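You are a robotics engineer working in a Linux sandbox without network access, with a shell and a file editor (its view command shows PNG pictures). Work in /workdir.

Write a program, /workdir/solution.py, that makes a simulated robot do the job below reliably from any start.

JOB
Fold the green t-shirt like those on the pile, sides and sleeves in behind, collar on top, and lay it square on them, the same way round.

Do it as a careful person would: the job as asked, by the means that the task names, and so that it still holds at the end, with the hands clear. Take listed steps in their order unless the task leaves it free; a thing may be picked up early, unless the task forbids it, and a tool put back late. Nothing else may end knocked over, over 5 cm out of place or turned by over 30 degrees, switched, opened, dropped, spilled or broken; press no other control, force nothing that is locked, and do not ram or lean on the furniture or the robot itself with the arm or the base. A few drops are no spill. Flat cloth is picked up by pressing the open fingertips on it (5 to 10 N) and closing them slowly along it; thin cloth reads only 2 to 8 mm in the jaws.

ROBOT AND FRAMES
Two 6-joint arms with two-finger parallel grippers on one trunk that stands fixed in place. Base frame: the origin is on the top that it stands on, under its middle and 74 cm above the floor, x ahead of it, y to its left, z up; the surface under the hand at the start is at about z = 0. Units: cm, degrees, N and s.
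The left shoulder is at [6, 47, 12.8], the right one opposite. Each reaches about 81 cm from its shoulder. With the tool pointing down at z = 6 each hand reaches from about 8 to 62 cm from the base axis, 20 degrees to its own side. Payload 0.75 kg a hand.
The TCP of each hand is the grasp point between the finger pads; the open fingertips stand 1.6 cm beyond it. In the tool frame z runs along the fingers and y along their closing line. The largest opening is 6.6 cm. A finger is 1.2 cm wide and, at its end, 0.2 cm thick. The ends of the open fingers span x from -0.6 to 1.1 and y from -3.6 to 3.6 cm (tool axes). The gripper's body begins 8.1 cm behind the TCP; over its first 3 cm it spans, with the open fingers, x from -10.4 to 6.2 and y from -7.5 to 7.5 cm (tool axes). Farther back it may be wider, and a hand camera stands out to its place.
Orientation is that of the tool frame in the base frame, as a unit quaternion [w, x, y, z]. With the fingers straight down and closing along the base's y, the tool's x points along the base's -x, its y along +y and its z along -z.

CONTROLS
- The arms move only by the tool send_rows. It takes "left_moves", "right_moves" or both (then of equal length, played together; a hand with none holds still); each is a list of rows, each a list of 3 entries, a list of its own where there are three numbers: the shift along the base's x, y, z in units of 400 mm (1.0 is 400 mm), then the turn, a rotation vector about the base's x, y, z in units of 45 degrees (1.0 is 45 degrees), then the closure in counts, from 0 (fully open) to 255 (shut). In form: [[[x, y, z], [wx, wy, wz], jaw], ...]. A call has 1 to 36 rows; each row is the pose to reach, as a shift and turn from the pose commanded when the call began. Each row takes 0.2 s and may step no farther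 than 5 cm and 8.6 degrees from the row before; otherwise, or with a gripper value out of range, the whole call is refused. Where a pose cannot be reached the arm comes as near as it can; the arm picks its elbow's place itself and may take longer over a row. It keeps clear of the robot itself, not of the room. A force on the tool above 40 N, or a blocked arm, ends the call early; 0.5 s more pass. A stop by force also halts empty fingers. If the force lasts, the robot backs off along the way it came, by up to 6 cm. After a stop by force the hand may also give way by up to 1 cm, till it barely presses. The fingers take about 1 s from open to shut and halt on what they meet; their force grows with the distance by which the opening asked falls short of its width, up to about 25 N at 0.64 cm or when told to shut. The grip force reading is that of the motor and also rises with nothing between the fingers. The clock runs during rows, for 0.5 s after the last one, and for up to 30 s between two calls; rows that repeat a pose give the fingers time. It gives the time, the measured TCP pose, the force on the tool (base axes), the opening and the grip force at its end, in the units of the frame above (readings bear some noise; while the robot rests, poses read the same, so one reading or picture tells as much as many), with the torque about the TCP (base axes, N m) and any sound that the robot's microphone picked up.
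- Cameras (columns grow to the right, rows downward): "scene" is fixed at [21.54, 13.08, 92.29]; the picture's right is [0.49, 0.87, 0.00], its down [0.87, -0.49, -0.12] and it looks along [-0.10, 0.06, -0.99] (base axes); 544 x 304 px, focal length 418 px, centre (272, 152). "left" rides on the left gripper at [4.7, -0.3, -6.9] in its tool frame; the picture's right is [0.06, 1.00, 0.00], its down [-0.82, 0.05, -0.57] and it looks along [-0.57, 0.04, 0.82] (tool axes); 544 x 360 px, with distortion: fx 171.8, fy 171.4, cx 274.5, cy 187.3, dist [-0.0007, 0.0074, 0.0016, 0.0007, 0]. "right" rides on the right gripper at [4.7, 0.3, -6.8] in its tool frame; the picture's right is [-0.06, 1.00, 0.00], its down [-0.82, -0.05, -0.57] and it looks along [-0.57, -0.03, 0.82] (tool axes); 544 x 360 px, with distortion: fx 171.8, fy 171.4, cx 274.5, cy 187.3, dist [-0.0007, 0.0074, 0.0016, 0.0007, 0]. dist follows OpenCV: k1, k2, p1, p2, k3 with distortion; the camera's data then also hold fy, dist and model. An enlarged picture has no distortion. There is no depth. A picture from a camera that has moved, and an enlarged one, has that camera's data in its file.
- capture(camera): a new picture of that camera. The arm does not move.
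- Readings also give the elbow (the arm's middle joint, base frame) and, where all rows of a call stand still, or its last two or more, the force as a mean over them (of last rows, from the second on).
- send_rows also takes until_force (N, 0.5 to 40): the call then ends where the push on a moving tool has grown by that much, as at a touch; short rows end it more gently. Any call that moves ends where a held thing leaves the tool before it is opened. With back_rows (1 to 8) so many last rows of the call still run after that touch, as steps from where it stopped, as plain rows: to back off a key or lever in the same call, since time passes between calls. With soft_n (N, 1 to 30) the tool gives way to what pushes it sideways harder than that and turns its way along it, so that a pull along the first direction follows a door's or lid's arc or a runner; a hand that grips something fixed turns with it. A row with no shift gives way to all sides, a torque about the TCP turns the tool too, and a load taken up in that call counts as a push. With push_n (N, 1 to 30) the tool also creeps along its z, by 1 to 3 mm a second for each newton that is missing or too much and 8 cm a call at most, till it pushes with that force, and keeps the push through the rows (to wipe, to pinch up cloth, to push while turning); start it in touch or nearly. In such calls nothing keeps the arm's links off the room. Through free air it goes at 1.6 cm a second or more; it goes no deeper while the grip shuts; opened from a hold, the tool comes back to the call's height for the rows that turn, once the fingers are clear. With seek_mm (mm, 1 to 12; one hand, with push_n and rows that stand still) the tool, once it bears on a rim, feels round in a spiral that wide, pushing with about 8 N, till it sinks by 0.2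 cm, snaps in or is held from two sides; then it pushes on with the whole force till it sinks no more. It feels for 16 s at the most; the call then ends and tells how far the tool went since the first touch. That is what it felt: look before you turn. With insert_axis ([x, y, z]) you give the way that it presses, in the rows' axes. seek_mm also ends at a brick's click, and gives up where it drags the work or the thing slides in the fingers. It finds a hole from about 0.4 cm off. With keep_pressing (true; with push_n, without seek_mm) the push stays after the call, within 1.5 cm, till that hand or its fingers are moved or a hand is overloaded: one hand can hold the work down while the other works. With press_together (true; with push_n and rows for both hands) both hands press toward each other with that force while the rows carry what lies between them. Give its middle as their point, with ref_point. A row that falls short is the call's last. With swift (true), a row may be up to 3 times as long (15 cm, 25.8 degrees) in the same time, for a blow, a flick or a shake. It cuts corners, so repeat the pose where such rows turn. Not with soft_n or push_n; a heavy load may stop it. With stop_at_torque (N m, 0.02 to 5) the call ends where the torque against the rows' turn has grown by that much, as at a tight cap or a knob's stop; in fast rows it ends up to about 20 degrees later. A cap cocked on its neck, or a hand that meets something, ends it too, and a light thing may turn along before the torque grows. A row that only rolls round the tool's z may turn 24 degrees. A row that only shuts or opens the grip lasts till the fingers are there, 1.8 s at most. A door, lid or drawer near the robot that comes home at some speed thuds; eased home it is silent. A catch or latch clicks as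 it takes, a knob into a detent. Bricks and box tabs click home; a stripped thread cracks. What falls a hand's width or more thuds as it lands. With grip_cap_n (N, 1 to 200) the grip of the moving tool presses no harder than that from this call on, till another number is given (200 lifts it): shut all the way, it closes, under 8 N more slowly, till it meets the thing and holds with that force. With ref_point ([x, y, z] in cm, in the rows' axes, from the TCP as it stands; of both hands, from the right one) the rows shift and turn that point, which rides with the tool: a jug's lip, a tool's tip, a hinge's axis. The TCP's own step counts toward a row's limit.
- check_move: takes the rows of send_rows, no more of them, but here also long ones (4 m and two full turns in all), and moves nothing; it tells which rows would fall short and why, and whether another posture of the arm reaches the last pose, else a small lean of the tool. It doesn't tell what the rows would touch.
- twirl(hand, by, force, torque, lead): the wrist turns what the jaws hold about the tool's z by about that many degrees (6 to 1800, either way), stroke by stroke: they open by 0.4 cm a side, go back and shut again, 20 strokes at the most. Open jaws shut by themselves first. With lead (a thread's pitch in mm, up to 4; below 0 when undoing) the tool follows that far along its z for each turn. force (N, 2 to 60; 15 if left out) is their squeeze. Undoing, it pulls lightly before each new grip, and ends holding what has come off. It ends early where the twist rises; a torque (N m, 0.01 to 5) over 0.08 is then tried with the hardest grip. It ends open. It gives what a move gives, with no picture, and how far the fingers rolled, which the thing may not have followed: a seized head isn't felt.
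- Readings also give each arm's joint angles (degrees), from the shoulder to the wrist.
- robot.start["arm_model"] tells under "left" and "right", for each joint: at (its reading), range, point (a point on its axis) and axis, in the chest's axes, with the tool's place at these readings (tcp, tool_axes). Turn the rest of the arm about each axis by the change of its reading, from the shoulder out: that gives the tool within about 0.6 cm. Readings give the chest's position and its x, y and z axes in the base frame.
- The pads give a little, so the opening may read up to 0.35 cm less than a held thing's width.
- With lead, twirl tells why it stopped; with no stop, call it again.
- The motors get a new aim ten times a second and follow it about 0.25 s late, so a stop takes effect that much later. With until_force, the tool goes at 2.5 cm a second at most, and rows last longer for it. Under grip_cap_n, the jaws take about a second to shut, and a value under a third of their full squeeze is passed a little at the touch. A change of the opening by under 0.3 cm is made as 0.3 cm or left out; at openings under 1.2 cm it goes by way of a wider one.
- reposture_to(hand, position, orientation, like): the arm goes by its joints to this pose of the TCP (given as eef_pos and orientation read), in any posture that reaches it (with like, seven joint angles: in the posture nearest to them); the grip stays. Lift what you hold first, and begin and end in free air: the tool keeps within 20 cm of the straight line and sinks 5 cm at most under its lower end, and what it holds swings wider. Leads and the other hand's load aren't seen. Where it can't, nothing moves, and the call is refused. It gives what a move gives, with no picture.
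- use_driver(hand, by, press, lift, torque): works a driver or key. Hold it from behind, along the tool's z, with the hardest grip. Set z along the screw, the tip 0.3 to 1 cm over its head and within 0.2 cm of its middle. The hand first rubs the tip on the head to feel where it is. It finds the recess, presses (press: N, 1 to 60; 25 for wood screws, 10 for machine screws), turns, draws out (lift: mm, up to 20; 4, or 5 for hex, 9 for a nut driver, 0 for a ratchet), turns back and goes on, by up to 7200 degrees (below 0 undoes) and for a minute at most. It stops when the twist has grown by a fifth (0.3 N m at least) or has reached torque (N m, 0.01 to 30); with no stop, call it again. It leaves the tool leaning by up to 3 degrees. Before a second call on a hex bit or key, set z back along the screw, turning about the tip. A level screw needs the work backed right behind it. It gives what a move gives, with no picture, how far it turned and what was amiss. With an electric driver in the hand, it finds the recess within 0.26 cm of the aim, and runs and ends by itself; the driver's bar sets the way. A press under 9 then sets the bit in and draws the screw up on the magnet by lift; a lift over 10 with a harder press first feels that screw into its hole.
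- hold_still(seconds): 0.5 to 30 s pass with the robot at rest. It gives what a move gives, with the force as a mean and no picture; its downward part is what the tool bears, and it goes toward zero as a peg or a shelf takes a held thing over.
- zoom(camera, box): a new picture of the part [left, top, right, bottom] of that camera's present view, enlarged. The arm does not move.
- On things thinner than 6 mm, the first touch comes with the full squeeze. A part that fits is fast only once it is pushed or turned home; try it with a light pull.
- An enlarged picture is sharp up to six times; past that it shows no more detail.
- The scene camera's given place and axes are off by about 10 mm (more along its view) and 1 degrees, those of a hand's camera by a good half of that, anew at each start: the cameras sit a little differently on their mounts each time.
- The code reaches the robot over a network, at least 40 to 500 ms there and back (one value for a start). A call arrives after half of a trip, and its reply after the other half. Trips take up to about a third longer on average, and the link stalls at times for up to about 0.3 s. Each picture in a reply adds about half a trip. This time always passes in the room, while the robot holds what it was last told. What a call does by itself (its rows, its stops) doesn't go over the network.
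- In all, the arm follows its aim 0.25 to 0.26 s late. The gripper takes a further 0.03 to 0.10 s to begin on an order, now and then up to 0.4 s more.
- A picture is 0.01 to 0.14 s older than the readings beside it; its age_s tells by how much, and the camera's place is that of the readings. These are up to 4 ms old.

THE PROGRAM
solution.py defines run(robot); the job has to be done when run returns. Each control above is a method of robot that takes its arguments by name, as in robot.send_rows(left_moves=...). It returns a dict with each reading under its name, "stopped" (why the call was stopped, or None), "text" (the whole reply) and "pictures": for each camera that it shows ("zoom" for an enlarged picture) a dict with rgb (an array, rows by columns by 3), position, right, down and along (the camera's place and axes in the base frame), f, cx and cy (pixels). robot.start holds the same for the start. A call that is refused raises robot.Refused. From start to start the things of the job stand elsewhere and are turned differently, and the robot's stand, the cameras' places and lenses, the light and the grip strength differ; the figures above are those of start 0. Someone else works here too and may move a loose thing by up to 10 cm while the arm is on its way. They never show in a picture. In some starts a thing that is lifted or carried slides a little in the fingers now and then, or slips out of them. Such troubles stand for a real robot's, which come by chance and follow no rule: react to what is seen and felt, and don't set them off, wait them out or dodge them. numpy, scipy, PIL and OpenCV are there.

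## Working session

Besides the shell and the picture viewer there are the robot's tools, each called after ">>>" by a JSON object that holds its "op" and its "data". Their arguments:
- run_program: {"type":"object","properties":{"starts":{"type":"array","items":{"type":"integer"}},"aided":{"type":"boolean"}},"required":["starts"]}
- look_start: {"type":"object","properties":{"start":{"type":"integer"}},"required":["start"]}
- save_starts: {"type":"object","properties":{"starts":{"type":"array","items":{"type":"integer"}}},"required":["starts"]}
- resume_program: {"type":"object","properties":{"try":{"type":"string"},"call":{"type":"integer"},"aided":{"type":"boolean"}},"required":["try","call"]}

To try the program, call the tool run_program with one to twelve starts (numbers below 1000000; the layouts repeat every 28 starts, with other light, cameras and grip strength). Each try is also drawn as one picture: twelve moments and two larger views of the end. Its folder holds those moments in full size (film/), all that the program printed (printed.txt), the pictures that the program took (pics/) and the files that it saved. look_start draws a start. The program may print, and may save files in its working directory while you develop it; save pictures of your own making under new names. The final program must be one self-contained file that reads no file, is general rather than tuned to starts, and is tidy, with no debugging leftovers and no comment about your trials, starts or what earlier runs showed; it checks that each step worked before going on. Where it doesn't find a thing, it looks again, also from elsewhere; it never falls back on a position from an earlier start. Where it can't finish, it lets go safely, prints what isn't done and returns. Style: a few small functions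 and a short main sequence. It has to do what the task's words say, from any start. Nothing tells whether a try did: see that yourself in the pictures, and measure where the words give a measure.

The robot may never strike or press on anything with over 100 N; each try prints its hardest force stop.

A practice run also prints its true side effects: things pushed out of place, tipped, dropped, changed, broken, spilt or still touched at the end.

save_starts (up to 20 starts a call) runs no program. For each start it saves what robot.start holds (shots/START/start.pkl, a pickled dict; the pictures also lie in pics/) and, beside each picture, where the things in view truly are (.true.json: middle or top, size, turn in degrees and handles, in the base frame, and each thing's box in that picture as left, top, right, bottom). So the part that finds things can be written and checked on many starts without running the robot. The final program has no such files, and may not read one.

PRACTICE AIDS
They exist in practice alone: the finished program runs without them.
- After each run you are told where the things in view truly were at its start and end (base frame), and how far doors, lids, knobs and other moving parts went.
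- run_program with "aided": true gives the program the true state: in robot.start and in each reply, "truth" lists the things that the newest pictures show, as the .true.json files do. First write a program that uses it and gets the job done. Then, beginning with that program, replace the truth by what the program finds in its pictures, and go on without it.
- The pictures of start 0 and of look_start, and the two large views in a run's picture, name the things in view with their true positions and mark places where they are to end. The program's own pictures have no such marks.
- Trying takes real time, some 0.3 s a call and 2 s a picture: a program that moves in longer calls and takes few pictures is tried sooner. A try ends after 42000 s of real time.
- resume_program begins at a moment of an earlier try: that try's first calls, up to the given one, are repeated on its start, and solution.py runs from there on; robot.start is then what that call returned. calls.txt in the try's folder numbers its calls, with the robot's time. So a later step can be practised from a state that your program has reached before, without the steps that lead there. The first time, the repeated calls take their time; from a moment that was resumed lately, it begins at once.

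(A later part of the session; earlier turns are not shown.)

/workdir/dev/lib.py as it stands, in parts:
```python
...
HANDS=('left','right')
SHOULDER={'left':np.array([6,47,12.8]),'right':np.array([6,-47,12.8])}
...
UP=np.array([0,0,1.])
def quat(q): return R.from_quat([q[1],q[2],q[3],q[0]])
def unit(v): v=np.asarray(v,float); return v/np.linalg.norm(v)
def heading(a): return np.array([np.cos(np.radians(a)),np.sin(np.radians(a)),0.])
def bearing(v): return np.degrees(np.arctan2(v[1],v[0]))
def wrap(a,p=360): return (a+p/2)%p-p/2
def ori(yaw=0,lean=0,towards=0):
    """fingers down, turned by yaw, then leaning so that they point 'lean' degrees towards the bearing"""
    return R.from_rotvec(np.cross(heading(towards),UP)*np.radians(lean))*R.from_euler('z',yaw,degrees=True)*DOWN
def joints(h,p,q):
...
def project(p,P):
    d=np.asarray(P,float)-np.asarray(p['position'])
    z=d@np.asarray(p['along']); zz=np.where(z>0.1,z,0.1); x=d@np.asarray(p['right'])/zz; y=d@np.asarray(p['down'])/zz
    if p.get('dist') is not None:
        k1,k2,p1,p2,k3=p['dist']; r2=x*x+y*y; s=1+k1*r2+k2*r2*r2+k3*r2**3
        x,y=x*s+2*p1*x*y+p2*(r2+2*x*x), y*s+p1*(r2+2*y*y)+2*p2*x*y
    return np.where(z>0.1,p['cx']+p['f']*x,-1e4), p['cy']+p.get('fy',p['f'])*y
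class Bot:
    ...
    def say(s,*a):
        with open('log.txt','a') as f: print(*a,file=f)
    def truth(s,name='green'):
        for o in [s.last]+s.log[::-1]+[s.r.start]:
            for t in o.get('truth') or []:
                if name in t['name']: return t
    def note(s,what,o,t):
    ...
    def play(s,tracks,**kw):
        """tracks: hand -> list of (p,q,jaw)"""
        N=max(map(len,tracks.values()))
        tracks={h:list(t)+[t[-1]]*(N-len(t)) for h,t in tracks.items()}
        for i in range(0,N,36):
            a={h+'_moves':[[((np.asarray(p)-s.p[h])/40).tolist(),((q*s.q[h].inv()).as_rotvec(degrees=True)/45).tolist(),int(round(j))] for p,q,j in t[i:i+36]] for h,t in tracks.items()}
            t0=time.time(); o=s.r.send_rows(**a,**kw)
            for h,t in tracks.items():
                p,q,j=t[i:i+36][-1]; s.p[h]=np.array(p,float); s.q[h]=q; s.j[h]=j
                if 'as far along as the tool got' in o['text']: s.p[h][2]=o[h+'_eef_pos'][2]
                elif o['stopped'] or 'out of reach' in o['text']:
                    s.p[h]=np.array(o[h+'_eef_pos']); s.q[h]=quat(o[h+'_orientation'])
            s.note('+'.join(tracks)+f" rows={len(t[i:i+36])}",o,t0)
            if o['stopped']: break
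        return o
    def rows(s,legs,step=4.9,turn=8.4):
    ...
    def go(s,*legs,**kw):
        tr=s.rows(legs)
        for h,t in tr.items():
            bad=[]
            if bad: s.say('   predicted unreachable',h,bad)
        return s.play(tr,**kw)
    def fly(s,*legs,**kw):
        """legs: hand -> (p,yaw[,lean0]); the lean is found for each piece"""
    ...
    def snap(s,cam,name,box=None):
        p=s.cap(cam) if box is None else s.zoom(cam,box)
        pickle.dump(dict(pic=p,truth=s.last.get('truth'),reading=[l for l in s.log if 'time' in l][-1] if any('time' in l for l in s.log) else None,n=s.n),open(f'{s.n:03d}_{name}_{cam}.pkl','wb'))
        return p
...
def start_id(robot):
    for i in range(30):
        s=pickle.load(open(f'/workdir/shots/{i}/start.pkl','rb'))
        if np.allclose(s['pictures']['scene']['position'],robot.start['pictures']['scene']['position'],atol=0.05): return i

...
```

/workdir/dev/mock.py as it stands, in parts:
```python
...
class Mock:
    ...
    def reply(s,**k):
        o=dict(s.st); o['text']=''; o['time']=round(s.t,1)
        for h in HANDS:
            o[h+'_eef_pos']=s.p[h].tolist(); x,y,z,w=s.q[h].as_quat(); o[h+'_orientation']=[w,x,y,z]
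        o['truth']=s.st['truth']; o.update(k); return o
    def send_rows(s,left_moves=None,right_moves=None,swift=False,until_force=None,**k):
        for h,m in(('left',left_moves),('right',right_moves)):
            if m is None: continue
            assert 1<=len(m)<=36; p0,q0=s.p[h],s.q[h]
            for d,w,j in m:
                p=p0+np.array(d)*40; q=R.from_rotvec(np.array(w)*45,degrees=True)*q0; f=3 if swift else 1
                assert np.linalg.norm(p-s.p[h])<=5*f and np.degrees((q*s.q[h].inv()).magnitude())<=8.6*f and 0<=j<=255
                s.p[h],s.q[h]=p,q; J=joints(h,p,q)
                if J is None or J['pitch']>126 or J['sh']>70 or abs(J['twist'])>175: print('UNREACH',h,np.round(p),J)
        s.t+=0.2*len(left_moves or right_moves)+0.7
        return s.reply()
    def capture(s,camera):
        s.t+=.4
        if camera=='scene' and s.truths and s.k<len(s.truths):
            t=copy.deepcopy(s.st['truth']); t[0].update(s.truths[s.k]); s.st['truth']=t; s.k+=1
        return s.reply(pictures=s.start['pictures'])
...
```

View /workdir/view/a.png

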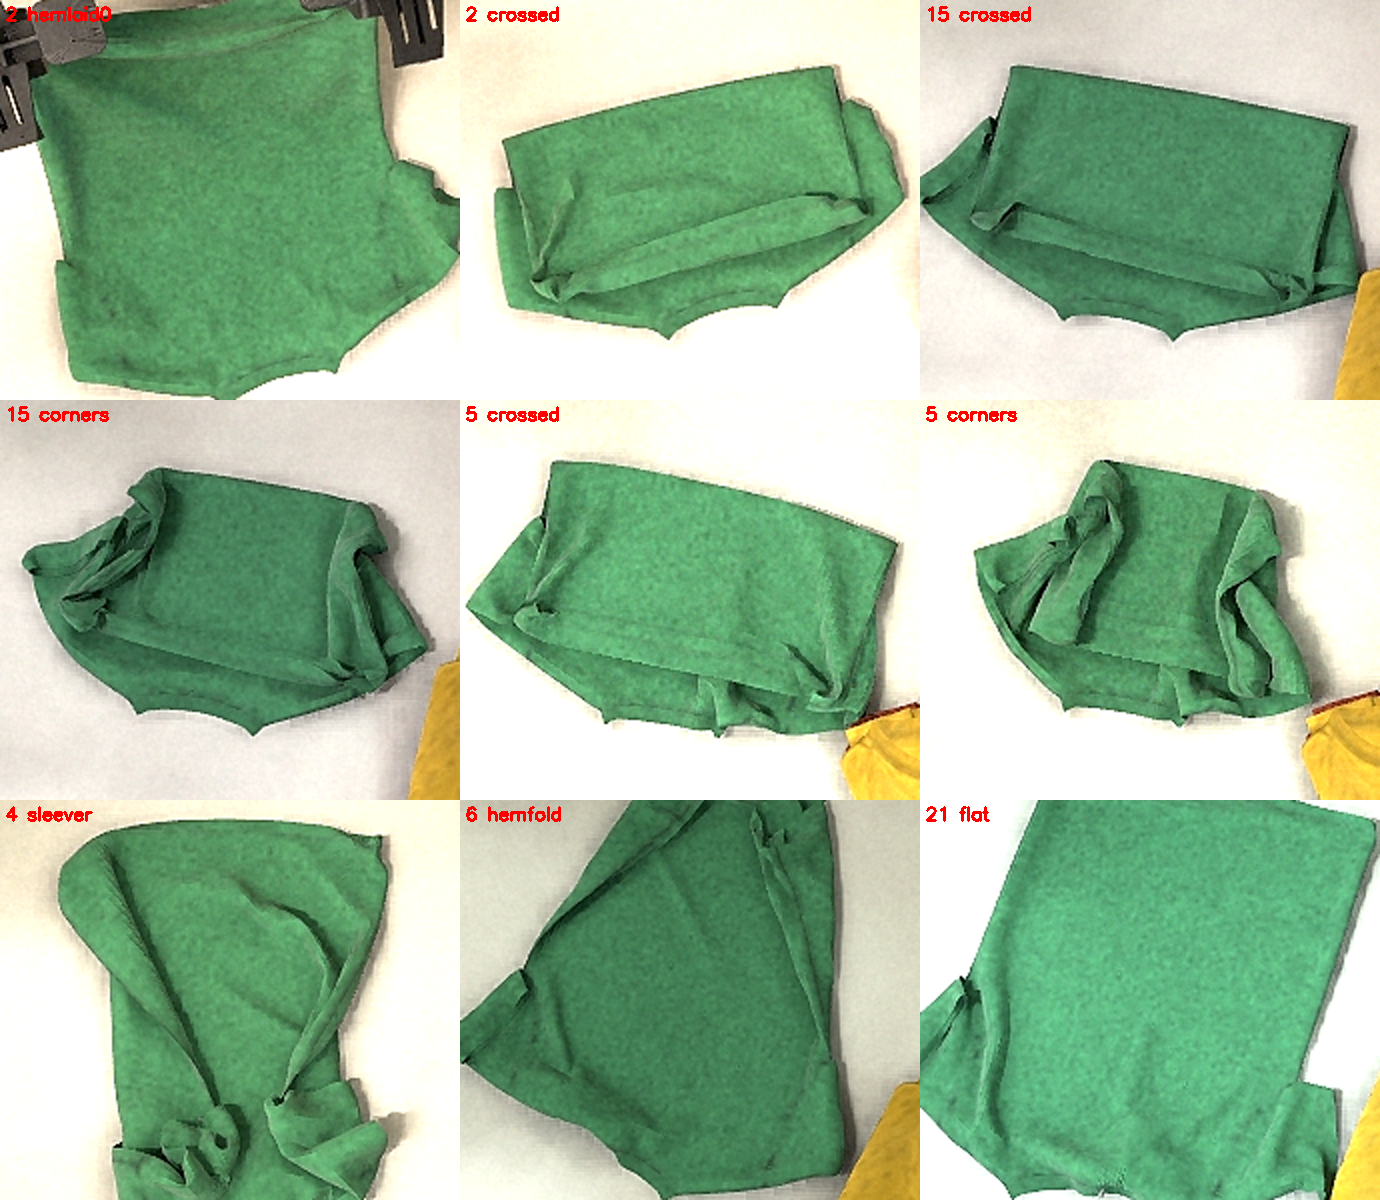

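View /workdir/runs/008_start3/film.png

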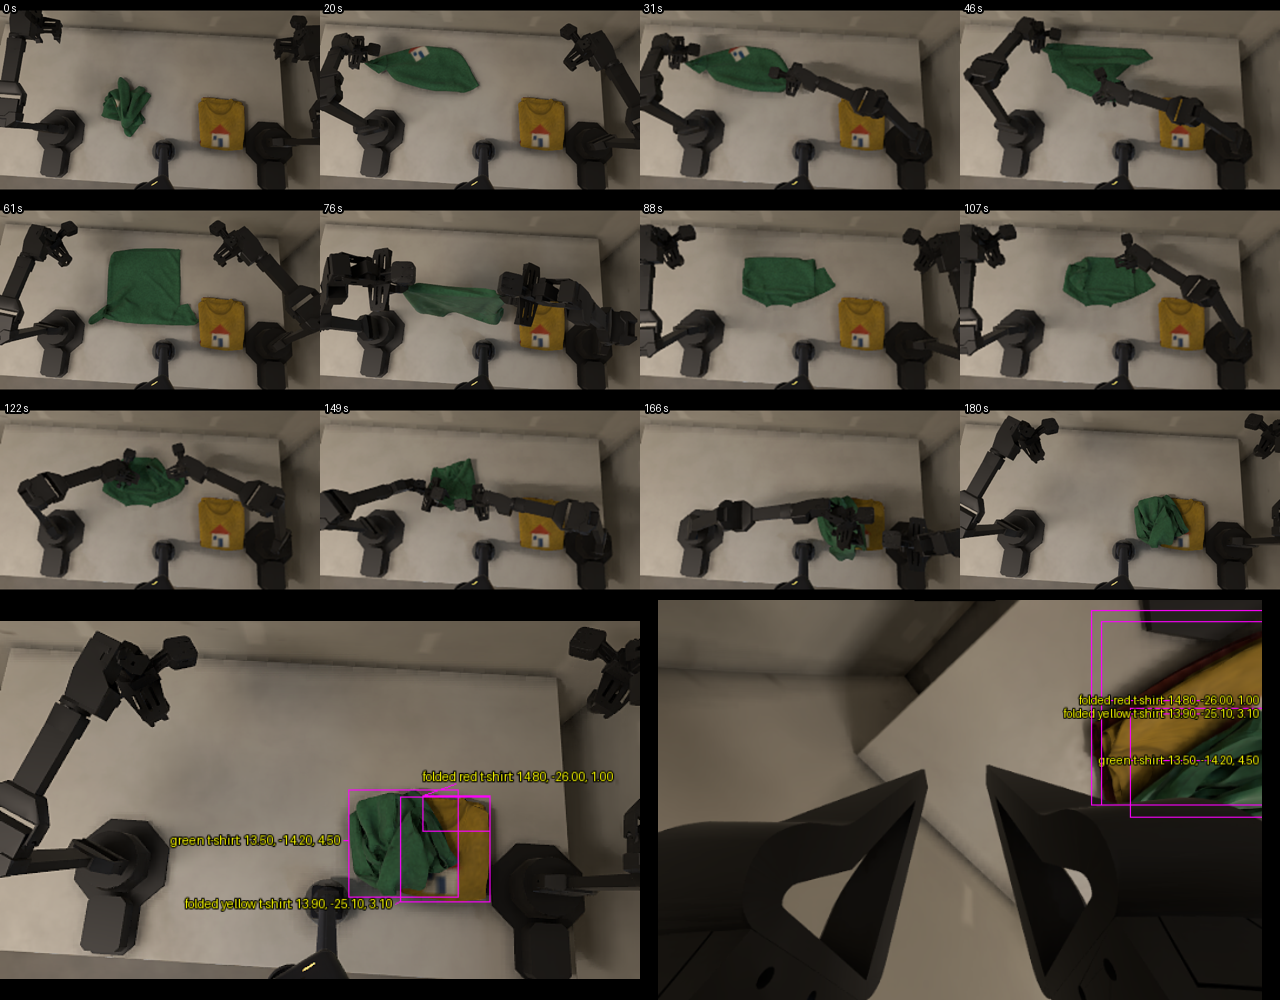

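```bash
cd /workdir; python - <<'E'
s=open('dev/lib.py').read()
old=s[s.index("            for h,t in tracks.items():\n                p,q,j=t[i:i+36][-1]"):s.index("            if o['stopped']: break")]
new="""            for h,t in tracks.items():
                p,q,j=t[i:i+36][-1]; s.p[h]=np.array(p,float); s.q[h]=q; s.j[h]=j
            s.note('+'.join(tracks)+f" rows={len(t[i:i+36])} {kw or ''}",o,t0)
            if 'push_n' in kw: s.say('      TEXT',[l for l in o['text'].split('\\n') if not l.startswith(('left_','right_','chest','time'))][:4])
            if o['stopped'] or i+36>=N:
                for h in tracks: s.p[h]=np.array(o[h+'_eef_pos'],float); s.q[h]=quat(o[h+'_orientation'])
"""
s=s.replace(old,new)
open('dev/lib.py','w').write(s)
E
cat > solution.py <<'E'
import sys; sys.path.insert(0,'/workdir/dev')
from lib import *
V={1:dict(W=4.4,touch='push',carry='hang',over=4,shove=1),2:dict(W=4.4,touch='until',carry='hang',over=0,shove=0),
   3:dict(W=6.6,touch='push',carry='hang',over=4,shove=1),4:dict(W=3.4,touch='push',carry='hang',over=2,shove=1),
   5:dict(W=4.4,touch='until',carry='drag',over=0,shove=1),6:dict(W=4.4,touch='push',carry='drag',over=0,shove=0),
   7:dict(W=6.6,touch='until',carry='hang',over=2,shove=0),9:dict(W=3.4,touch='until',carry='drag',over=0,shove=1),
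   14:dict(W=4.4,touch='push',carry='hang',over=7,shove=1),16:dict(W=5.4,touch='push',carry='drag',over=0,shove=1),
   19:dict(W=5.4,touch='until',carry='hang',over=7,shove=1),22:dict(W=4.4,touch='until',carry='hang',over=4,shove=0)}
SG={'left':1,'right':-1}; PARK={'left':([30,52,24],-50),'right':([36,-40,24],50)}
def P(xy,z): return np.array([xy[0],xy[1],z],float)
def own(b,k): return np.array(b.truth()['own_corners'][k])*[1,1,0]
def neck(b): return np.array(b.truth()['neck'])*[1,1,0]
def jaw(W): return int(255*(1-W/6.6))
def pinch(b,G,W,name,v,thick=0,via=()):
    """G: hand -> (point, yaw, least lean)"""
    w=W/2; j=jaw(W); S={}
    for h,(c,yaw0,lean0) in G.items():
        c=P(c,0); tb=bearing(c-SHOULDER[h]); found=None
        for dy in (0,10,20,30,40,50,60):
            yaw=yaw0+dy*np.sign(wrap(tb-yaw0,180)); t=yaw if abs(wrap(tb-yaw))<90 else yaw+180
            for lean in range(lean0,39,3):
                q=ori(yaw,lean,t); Js=[joints(h,c+[0,0,z],q) for z in(1,6)]
                if all(J and J['d']<58.3 and J['sh']<62 for J in Js): found=q; break
            if found is not None: break
        b.say('edge',name,h,np.round(c,1),'yaw',round(yaw),'lean',lean); b.yaw[h]=yaw
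        d=-q.apply([[x,y,1.6] for x in(-.6,1.1) for y in(-w,w)])[:,2].min()
        low=q.apply([0.25,0,1.6]) if lean<5 else q.apply([1.1 if q.apply([1,0,0])[2]<0 else -.6,0,1.6])
        S[h]=(c-low*[1,1,0],q,d)
    b.go(*via,{h:(xy+[0,0,d+7],q,j) for h,(xy,q,d) in S.items()},{h:(xy+[0,0,d+2.4+thick],q,j) for h,(xy,q,d) in S.items()})
    for h in S: b.snap(h,name+'_hover')
    for attempt in range(2):
        if v['touch']=='push':
            b.go({h:(xy+[0,0,d]-q.apply([0,0,.9+thick]),q,j) for h,(xy,q,d) in S.items()})
            b.play({h:[(b.p[h],b.q[h],j)]*7+[(b.p[h],b.q[h],255)] for h in S},push_n=5+2*attempt)
        else:
            for h,(xy,q,d) in S.items():
                b.go({h:(xy+[0,0,d+1.4+thick],q,j)},{h:(xy+[0,0,d-1.3],q,j),'step':0.5},until_force=6)
                if b.p[h][2]>d+.9+thick: b.go({h:(xy+[0,0,d-1.3],q,j),'step':0.5},until_force=6)
            b.go({h:(b.p[h]-[0,0,.2],None,j) for h in S},{h:(None,None,255) for h in S})
        b.say('GRASP',name,{h:(b.last[h+'_gripper_width'],round(b.p[h][2]-S[h][2],2)) for h in S})
        S={h:s for h,s in S.items() if b.last[h+'_gripper_width']<0.1}
        if not S: break
        b.go({h:(b.p[h]+[0,0,2.5],None,255) for h in S},{h:(None,None,j) for h in S})
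def letgo(b,away,shove=1,W=3.0):
    b.go({h:(None,None,jaw(W)) for h in away})
    b.go({h:(b.p[h]+3.0*shove*d+[0,0,.6],None,None) for h,d in away.items()},{h:(b.p[h]+3.5*shove*d-b.q[h].apply([0,0,5])+[0,0,3],None,None) for h,d in away.items()})
def park(b,*hs): b.fly({h:PARK[h] for h in hs or HANDS})
def look(b,name,c,r=28):
    p=b.r.start['pictures']['scene']; u,v=project(p,np.array([[c[0]+x*.8,c[1]+y,0] for x in(-r,r) for y in(-r,r)]))
    b.snap('scene',name,[max(0,u.min()),max(0,v.min()),min(544,u.max()),min(304,v.max())])
def two(x,z,y0,D,e=0,yaw=90,**k): return dict(left=([x,y0+D/2,z],-yaw,e),right=([x,y0-D/2,z],yaw,e),**k)
def run(robot):
    b=Bot(robot); sid=start_id(robot); v=V[sid]; b.say('start',sid,v); W=v['W']; w=W/2
    g=b.truth(); tip=own(b,3); a=unit((tip-g['centre'])*[1,1,0]); yaw=wrap(bearing(a)-180); p=tip-2.5*a
    pinch(b,{'left':(p,yaw,0)},6.6,'heap',v)
    b.fly({'left':([p[0]+4,p[1],18],yaw-10)},{'left':([24,10,40],-40)},{'left':([33,-2,62],-60),'right':([36,-34,22],45)},{'left':([33,-2,62],-60),'n':3},
          {'left':([35,-2,50],-70)},{'left':([37,26,42],-80)},{'left':([38,47,22],-90)},{'left':([38,58,5],-90)})
    b.snap('scene','line')
    tip=own(b,1); rope=bearing(b.p['left']-tip); hd=rope+52
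    pinch(b,{'right':(tip+6.8*heading(hd)+1.7*heading(hd-90),hd-90,0)},W,'hem',v)
    D=48; c=17
    b.fly(two(40,18,26,D-2),two(51,36,c,D,35),two(51,36,c,D,35,n=2),two(42,27,c,D,10),two(32,16,c,D),dict(left=([24.5,c+D/2,4],-90),right=([22.5,c-D/2,6],90)))
    b.go({'left':(None,None,0)})
    b.fly({'left':([26,44,14],-90)},{'left':([30,54,20],-90)})
    look(b,'diag',[36,16],30)
    n=neck(b); bb=bearing(own(b,2)-n)+14; p=n+10.4*heading(bb)+2.1*heading(bb-90); b.say('neck to sleeve',np.linalg.norm(own(b,2)-n))
    pinch(b,{'left':(p,bb-90,0)},W,'shoulder',v)
    pile=b.truth('yellow'); pc=P(pile['centre'],0); pa=pile['yaw']+90; pu=heading(pa); pl=np.cross(UP,pu); top=4.1
    edge=max((pc+s*12.2*pu+10.75*pl)[1] for s in(-1,1))
    D=38.0; c=min(max(edge+1.7,-10),-4)+D/2; Lf=21.0-w
    b.fly(two(40,24,c+1,D-2),two(47,45,c,D,20),two(47,45,c,D,20,n=3)); b.snap('scene','sidehang')
    b.fly(two(47,35,c,D,20),two(27,30.5,c,D),two(21,Lf+2.2,c,D,step=3))
    look(b,'flap',[30,c])
    tA,hA=own(b,3),own(b,0); xA=float(np.clip(tA[0]-18.0,17,25)); b.say('FLAP',round(tA[0]-18,1),round(hA[0]-6.8,1))
    b.fly(two(xA,Lf+1.8,c,D,step=3),two(xA+Lf*.5,Lf*.6+2,c,D,step=3),two(xA+Lf*.85,Lf*.25+2.4,c,D,step=3),two(xA+Lf-.2,3.0,c,D,step=2))
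    look(b,'stripheld',[32,c]); xB=(b.p['left'][0]+b.p['right'][0])/2+w
    letgo(b,{h:heading(0) for h in HANDS},v['shove']); park(b); look(b,'strip',[32,c])
    n=neck(b); y=n[1]+1.3-24.0; b.say('STRIP',xA,xB,n)
    pinch(b,{'left':([xA+1.9,y],-30,33),'right':([xB-2.1,y],20,0)},W,'cross',v,thick=.8)
    D=np.linalg.norm((b.p['left']-b.p['right'])[:2]); m=(b.p['left']+b.p['right'])/2*[1,1,0]; Ln=24.0-w
    yR=b.yaw['right']
    def pair(m,z,ang,**k):
        f=(90-ang)/90; l=heading(ang+90); pL=P(m+l*D/2,z); pR=P(m-l*D/2,z); yL=-30-f*90
        b.yaw.update(left=yL,right=yR-f*80)
        return dict(left=(pL,ori(yL,36+6*min(f,1),yL-np.interp(pL[0],[-8,6,22],[22,5,-20])*min(f,1)),None),right=(pR,ori(yR-f*80),None),**k)
    def over(s,z,**k): return pair(pc+s*pu,z,pa,**k)
    if v['carry']=='hang':
        H=Ln+1.6+top; s0=12.2+v['over']; mid=(m+pc+s0*pu)/2
        b.go(pair(m,12,90),pair(m,H+4,90,step=4),pair(m,H+4,90,n=2)); b.snap('scene','hanging'); b.snap('left','hanging'); b.snap('right','hanging')
        b.go(pair(mid,H+4,(90+pa)/2,step=3),over(s0,H+4,step=3),over(s0,H+4,n=4),over(s0,H-1.5,step=3),over(12.2-Ln*.55,top+Ln*.62+1.6,step=3),over(12.2-Ln*.88,top+Ln*.27+2,step=3),over(12.2-Ln,top+3.2,step=2))
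    else:
        s0=min(26,(46-pc[0])); e=pc+s0*pu
        b.go(pair(m+[0,8,0],13,90),pair(m+[0,17,0],20,90),pair(m+[0,17,0],20,90,n=2),pair(m+[1,6,0],14,90,step=3),pair(m+[4,-6,0],11,90,step=3)); b.snap('scene','hanging')
        b.go(pair(e+[2,9,0],12,70),pair(e,13,(40+pa)),over(s0-10,13),over(0,12),over(12.2-Ln+3,9.5,step=3),over(12.2-Ln,top+3.2,step=2))
    look(b,'placed',pc,22)
    letgo(b,{h:-pu for h in HANDS},v['shove']*.8)
    b.go({h:(b.p[h]+[10,0,8],None,None) for h in HANDS}); b.fly({'left':([30,14,28],-80),'right':([36,-38,26],20)}); b.fly({'left':([32,36,28],-60),'right':([42,-50,24],20)})
    look(b,'end',pc,20)
E
cat > dev/mock9.py <<'E'
from mock import *
import solution
os.makedirs('/tmp/m',exist_ok=True); os.chdir('/tmp/m')
class M(Mock):
    def zoom(s,camera,box): s.capture('scene'); return super().zoom(camera,box)
    def send_rows(s,**k):
        o=super().send_rows(**k)
        if 'until_force' in k or 'push_n' in k:
            for h in HANDS:
                if h+'_moves' in k: s.p[h][2]=2
        return s.reply()
for sid,v in solution.V.items():
    if os.path.exists('log.txt'): os.remove('log.txt')
    T=[dict(own_corners=[[36,20,2],[33,4,0],[38,20,0],[38,60,5]]),dict(own_corners=[[40,11,0],[25,-11,0],[47,4,0],[24,43,4]],neck=[39,32,0]),{},dict(own_corners=[[28,-10,0],[25,-11,0],[47,4,0],[39,23,4]],neck=[32,31,0])]
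    m=M(sid,T); print('=====',sid,v); solution.run(m); print('time',round(m.t))
    os.system("grep -E 'edge' log.txt | cut -c5-90 | tr '\\n' ';'; echo")
E
cd dev; python mock9.py 2>&1 | cut -c1-330 | head -70
```

```text
 heap left [ 0.6 16.5  0. ] yaw 13 lean 0; hem right [29.2  9.9  0. ] yaw 47 lean 15; shoulder left [42.4 21.9  0. ] yaw -150 lean 0; cross left [22.9  8.3  0. ] yaw -30 lean 33; cross right [39.7  8.3  0. ] yaw 20 lean 30;
 heap left [ 3.1 17.5  0. ] yaw 1 lean 0; hem right [29.2  9.9  0. ] yaw 47 lean 15; shoulder left [42.4 21.9  0. ] yaw -150 lean 0; cross left [22.9  8.3  0. ] yaw -30 lean 33; cross right [39.7  8.3  0. ] yaw 20 lean 30;
 heap left [ 8.2 16.9  0. ] yaw 10 lean 0; hem right [29.2  9.9  0. ] yaw 47 lean 15; shoulder left [42.4 21.9  0. ] yaw -150 lean 0; cross left [22.9  8.3  0. ] yaw -30 lean 33; cross right [39.7  8.3  0. ] yaw 20 lean 30;
 heap left [ 5.3 15.2  0. ] yaw 8 lean 0; hem right [29.2  9.9  0. ] yaw 47 lean 15; shoulder left [42.4 21.9  0. ] yaw -150 lean 0; cross left [22.9  8.3  0. ] yaw -30 lean 33; cross right [39.7  8.3  0. ] yaw 20 lean 30;
 heap left [10.2 19.9  0. ] yaw -2 lean 0; hem right [29.2  9.9  0. ] yaw 47 lean 15; shoulder left [42.4 21.9  0. ] yaw -150 lean 0; cross left [22.9  8.3  0. ] yaw -30 lean 33; cross right [39.7  8.3  0. ] yaw 20 lean 30;
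 heap left [ 9.5 20.3  0. ] yaw -21 lean 0; hem right [29.2  9.9  0. ] yaw 47 lean 15; shoulder left [42.4 21.9  0. ] yaw -150 lean 0; cross left [22.9  8.3  0. ] yaw -30 lean 33; cross right [39.7  8.3  0. ] yaw 20 lean 30;
 heap left [ 9.9 16.4  0. ] yaw -23 lean 0; hem right [29.2  9.9  0. ] yaw 47 lean 15; shoulder left [42.4 21.9  0. ] yaw -150 lean 0; cross left [22.9  8.3  0. ] yaw -30 lean 33; cross right [39.7  8.3  0. ] yaw 20 lean 30;
 heap left [ 4.3 16.4  0. ] yaw -24 lean 0; hem right [29.2  9.9  0. ] yaw 47 lean 15; shoulder left [42.4 21.9  0. ] yaw -150 lean 0; cross left [22.9  8.3  0. ] yaw -30 lean 33; cross right [39.7  8.3  0. ] yaw 20 lean 30;
 heap left [11.8 18.5  0. ] yaw -21 lean 0; hem right [29.2  9.9  0. ] yaw 47 lean 15; shoulder left [42.4 21.9  0. ] yaw -150 lean 0; cross left [22.9  8.3  0. ] yaw -30 lean 33; cross right [39.7  8.3  0. ] yaw 20 lean 30;
===== 1 {'W': 4.4, 'touch': 'push', 'carry': 'hang', 'over': 4, 'shove': 1}
UNREACH right [ -4. -36.   8.] {'waist': np.float64(131.481529383871), 'sh': np.float64(-35.36679994849648), 'elbow': np.float64(150.75152898941406), 'roll': np.float64(1.3634858331188018e-15), 'pitch': np.float64(64.61527095908248), 'twist': np.float64(179.92597382831545), 'd': np.float64(21.002568749951667), 'E': array([ 14.26
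UNREACH right [ -4. -36.  12.] {'waist': np.float64(132.16555804465315), 'sh': np.float64(-38.701592368316895), 'elbow': np.float64(144.93768932205919), 'roll': np.float64(0.0), 'pitch': np.float64(73.7639030462577), 'twist': np.float64(-179.3899975109024), 'd': np.float64(23.856788301399725), 'E': array([ 15.45039027, -57.43492
UNREACH right [ -4. -36.  15.] {'waist': np.float64(132.84059187427246), 'sh': np.float64(-40.38934649844241), 'elbow': np.float64(138.55575388176314), 'roll': np.float64(0.0), 'pitch': np.float64(81.8335926166793), 'twist': np.float64(-178.7149636812831), 'd': np.float64(26.919227366682698), 'E': array([ 16.11239911, -57.904890
time 86
===== 2 {'W': 4.4, 'touch': 'until', 'carry': 'hang', 'over': 0, 'shove': 0}
time 88
===== 3 {'W': 6.6, 'touch': 'push', 'carry': 'hang', 'over': 4, 'shove': 1}
time 88
===== 4 {'W': 3.4, 'touch': 'push', 'carry': 'hang', 'over': 2, 'shove': 1}
UNREACH right [  2. -31.   7.] {'waist': np.float64(103.04498416742311), 'sh': np.float64(-30.73149048790788), 'elbow': np.float64(149.3681209885129), 'roll': np.float64(-1.5260438149348071e-15), 'pitch': np.float64(61.36336949939497), 'twist': np.float64(175.48942861186757), 'd': np.float64(21.686882980882633), 'E': array([  8.
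UNREACH right [  2. -31.   7.] {'waist': np.float64(103.04498416742311), 'sh': np.float64(-30.73149048790788), 'elbow': np.float64(149.3681209885129), 'roll': np.float64(-1.5260438149348071e-15), 'pitch': np.float64(61.36336949939497), 'twist': np.float64(175.48942861186757), 'd': np.float64(21.686882980882633), 'E': array([  8.
UNREACH right [  0. -31.   8.] {'waist': np.float64(110.1109380556975), 'sh': np.float64(-28.5697822166718), 'elbow': np.float64(146.69266926469084), 'roll': np.float64(1.1114702529235213e-15), 'pitch': np.float64(61.87711295198098), 'twist': np.float64(-177.44461749985808), 'd': np.float64(23.001312859620846), 'E': array([  9.1
UNREACH right [ -0. -31.  12.] {'waist': np.float64(110.65341322404532), 'sh': np.float64(-32.08280356508443), 'elbow': np.float64(141.20916003653375), 'roll': np.float64(-3.837811656652589e-16), 'pitch': np.float64(70.87364352855072), 'twist': np.float64(-176.90214233151025), 'd': np.float64(25.65553257264661), 'E': array([  9.
UNREACH right [ -0. -31.  15.] {'waist': np.float64(111.18887981729415), 'sh': np.float64(-34.07641099985287), 'elbow': np.float64(135.09664980099546), 'roll': np.float64(2.416908677062979e-16), 'pitch': np.float64(78.97976119885742), 'twist': np.float64(-176.36667573826145), 'd': np.float64(28.544917409341075), 'E': array([ 10.
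time 89
===== 5 {'W': 4.4, 'touch': 'until', 'carry': 'drag', 'over': 0, 'shove': 1}
time 88
===== 6 {'W': 4.4, 'touch': 'push', 'carry': 'drag', 'over': 0, 'shove': 0}
time 88
===== 7 {'W': 6.6, 'touch': 'until', 'carry': 'hang', 'over': 2, 'shove': 0}
UNREACH right [  4. -29.  10.] {'waist': np.float64(95.04286809219435), 'sh': np.float64(-29.917252509499097), 'elbow': np.float64(142.6506184798715), 'roll': np.float64(-1.6702707301387818e-15), 'pitch': np.float64(67.26663402962761), 'twist': np.float64(177.26509031441657), 'd': np.float64(24.96323969462952), 'E': array([  6.8
UNREACH right [  4. -29.   9.] {'waist': np.float64(97.28360391841873), 'sh': np.float64(-27.393282699912863), 'elbow': np.float64(144.0476681798887), 'roll': np.float64(-1.832151562612683e-15), 'pitch': np.float64(63.34561452002418), 'twist': np.float64(179.50582614064095), 'd': np.float64(24.288517129837338), 'E': array([  7.0
UNREACH right [  3. -28.   7.] {'waist': np.float64(99.4188763880201), 'sh': np.float64(-24.556900152563646), 'elbow': np.float64(145.23144781020972), 'roll': np.float64(-1.956589719282915e-15), 'pitch': np.float64(59.325452342353934), 'twist': np.float64(-178.3589013897577), 'd': np.float64(23.71397686347181), 'E': array([  7.1
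UNREACH right [  3. -28.   7.] {'waist': np.float64(99.4188763880201), 'sh': np.float64(-24.556900152563646), 'elbow': np.float64(145.23144781020972), 'roll': np.float64(-1.956589719282915e-15), 'pitch': np.float64(59.325452342353934), 'twist': np.float64(-178.3589013897577), 'd': np.float64(23.71397686347181), 'E': array([  7.1
UNREACH right [  3. -28.   8.] {'waist': np.float64(99.4188763880201), 'sh': np.float64(-25.329992133626366), 'elbow': np.float64(144.46804668381597), 'roll': np.float64(-1.2126742816031898e-15), 'pitch': np.float64(60.861945449810364), 'twist': np.float64(-178.3589013897577), 'd': np.float64(24.084781474642373), 'E': array([  7
UNREACH right [  3. -28.  12.] {'waist': np.float64(99.4188763880201), 'sh': np.float64(-29.13847366141872), 'elbow': np.float64(139.31895147686086), 'roll': np.float64(-2.135240977958348e-15), 'pitch': np.float64(69.81952218455785), 'twist': np.float64(-178.3589013897577), 'd': np.float64(26.557196739890987), 'E': array([  7.53
UNREACH right [  3. -28.  15.] {'waist': np.float64(99.4188763880201), 'sh': np.float64(-31.486940098172074), 'elbow': np.float64(133.49388675682664), 'roll': np.float64(-2.2251261111253498e-15), 'pitch': np.float64(77.99305334134543), 'twist': np.float64(-178.3589013897577), 'd': np.float64(29.28946395346416), 'E': array([  7.7
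time 92
===== 9 {'W': 3.4, 'touch': 'until', 'carry': 'drag', 'over': 0, 'shove': 1}
UNREACH right [  2. -27.  10.] {'waist': np.float64(102.53891371373942), 'sh': np.float64(-24.274640408567198), 'elbow': np.float64(140.24890767694123), 'roll': np.float64(6.272969913043993e-16), 'pitch': np.float64(64.02573273162598), 'twist': np.float64(179.4278026026283), 'd': np.float64(26.11447591852136), 'E': array([  7.49
UNREACH right [  0. -27.   8.] {'waist': np.float64(106.04155907877094), 'sh': np.float64(-21.28995117228546), 'elbow': np.float64(140.3159654234937), 'roll': np.float64(7.485430462257587e-16), 'pitch': np.float64(60.97398574879176), 'twist': np.float64(-177.06955203234017), 'd': np.float64(26.082485334332322), 'E': array([  7.4
UNREACH right [ -1. -25.  18.] {'waist': np.float64(106.84976747241465), 'sh': np.float64(-24.854944227756935), 'elbow': np.float64(123.67754181191798), 'roll': np.float64(3.9378031941347053e-16), 'pitch': np.float64(81.17740241583894), 'twist': np.float64(-176.26134363869647), 'd': np.float64(33.71938199803772), 'E': array([  8
UNREACH right [  3. -25.  21.] {'waist': np.float64(98.41321501953259), 'sh': np.float64(-26.86697435407537), 'elbow': np.float64(120.04765714087038), 'roll': np.float64(5.072559962236949e-16), 'pitch': np.float64(86.81931721320498), 'twist': np.float64(175.30210390842146), 'd': np.float64(35.29658869589187), 'E': array([  7.201
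time 91
===== 14 {'W': 4.4, 'touch': 'push', 'carry': 'hang', 'over': 7, 'shove': 1}
UNREACH left [ 42. -17.  32.] None
UNREACH left [ 43. -18.  32.] None
UNREACH left [ 43. -18.  32.] None
UNREACH left [ 43. -18.  32.] None
UNREACH left [ 43. -18.  32.] None
UNREACH left [ 43. -18.  32.] None
UNREACH left [ 43. -18.  29.] None
UNREACH left [ 43. -18.  26.] None
time 91
===== 16 {'W': 5.4, 'touch': 'push', 'carry': 'drag', 'over': 0, 'shove': 1}
UNREACH right [  0. -27.   8.] {'waist': np.float64(106.25828826175267), 'sh': np.float64(-21.17658328053952), 'elbow': np.float64(141.32365740047365), 'roll': np.float64(1.6701458902629722e-15), 'pitch': np.float64(59.85292588006585), 'twist': np.float64(175.14717715064157), 'd': np.float64(25.60068916773101), 'E': array([  7.4
 heap left [ 0.6 15.4  0. ] yaw -7 lean 0; hem right [29.2  9.9  0. ] yaw 47 lean 15; shoulder left [42.4 21.9  0. ] yaw -150 lean 0; cross left [22.9  8.3  0. ] yaw -30 lean 33; cross right [39.7  8.3  0. ] yaw 20 lean 30;
 heap left [ 5. 16.  0.] yaw -4 lean 0; hem right [29.2  9.9  0. ] yaw 47 lean 15; shoulder left [42.4 21.9  0. ] yaw -150 lean 0; cross left [22.9  8.3  0. ] yaw -30 lean 33; cross right [39.7  8.3  0. ] yaw 20 lean 30;

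UNREACH right [  0. -27.  12.] {'waist': np.float64(106.75273512228003), 'sh': np.float64(-24.78928614513794), 'elbow': np.float64(136.25048288612263), 'roll': np.float64(1.2260729987914563e-15), 'pitch': np.float64(68.5388032590153), 'twist': np.float64(175.64162401116891), 'd': np.float64(28.005457629831636), 'E': array([  8.0
UNREACH right [ -0. -27.  15.] {'waist': np.float64(107.24291725180966), 'sh': np.float64(-27.05028379727162), 'elbow': np.float64(130.48764345871157), 'roll': np.float64(4.8679696118301504e-17), 'pitch': np.float64(76.56264033856006), 'twist': np.float64(176.13180614069853), 'd': np.float64(30.670442257160403), 'E': array([  8.
time 87
===== 19 {'W': 5.4, 'touch': 'until', 'carry': 'hang', 'over': 7, 'shove': 1}
UNREACH right [ -0. -27.  15.] {'waist': np.float64(107.12627313365513), 'sh': np.float64(-27.561526839434595), 'elbow': np.float64(130.85114591082805), 'roll': np.float64(2.7417278213881184e-15), 'pitch': np.float64(76.71038092860654), 'twist': np.float64(175.12627313365513), 'd': np.float64(30.504561467785884), 'E': array([  8
time 91
===== 22 {'W': 4.4, 'touch': 'until', 'carry': 'hang', 'over': 4, 'shove': 0}
UNREACH right [ -2. -33.  12.] {'waist': np.float64(119.86885433526575), 'sh': np.float64(-34.8460056606049), 'elbow': np.float64(142.07764273098445), 'roll': np.float64(4.312455556983085e-15), 'pitch': np.float64(72.76836292962048), 'twist': np.float64(179.86885433526575), 'd': np.float64(25.238901823585575), 'E': array([ 12.08
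UNREACH right [ -3. -33.  10.] {'waist': np.float64(122.4357114828663), 'sh': np.float64(-32.483914425445946), 'elbow': np.float64(143.84819787415566), 'roll': np.float64(6.410238294615341e-15), 'pitch': np.float64(68.6357165512903), 'twist': np.float64(-177.56428851713372), 'd': np.float64(24.38507628162338), 'E': array([ 11.92
UNREACH right [ -4. -33.   9.] {'waist': np.float64(124.86436750892997), 'sh': np.float64(-29.738615493804634), 'elbow': np.float64(145.39163571335027), 'roll': np.float64(3.814190814685381e-15), 'pitch': np.float64(64.34697978045439), 'twist': np.float64(-175.13563249107003), 'd': np.float64(23.63603565026486), 'E': array([ 11.
UNREACH right [ -1. -33.  18.] {'waist': np.float64(117.65293751801006), 'sh': np.float64(-38.189917969638614), 'elbow': np.float64(132.29170129852616), 'roll': np.float64(5.360243947179983e-15), 'pitch': np.float64(85.89821667111244), 'twist': np.float64(177.65293751801008), 'd': np.float64(29.84418026153195), 'E': array([ 12.4
```

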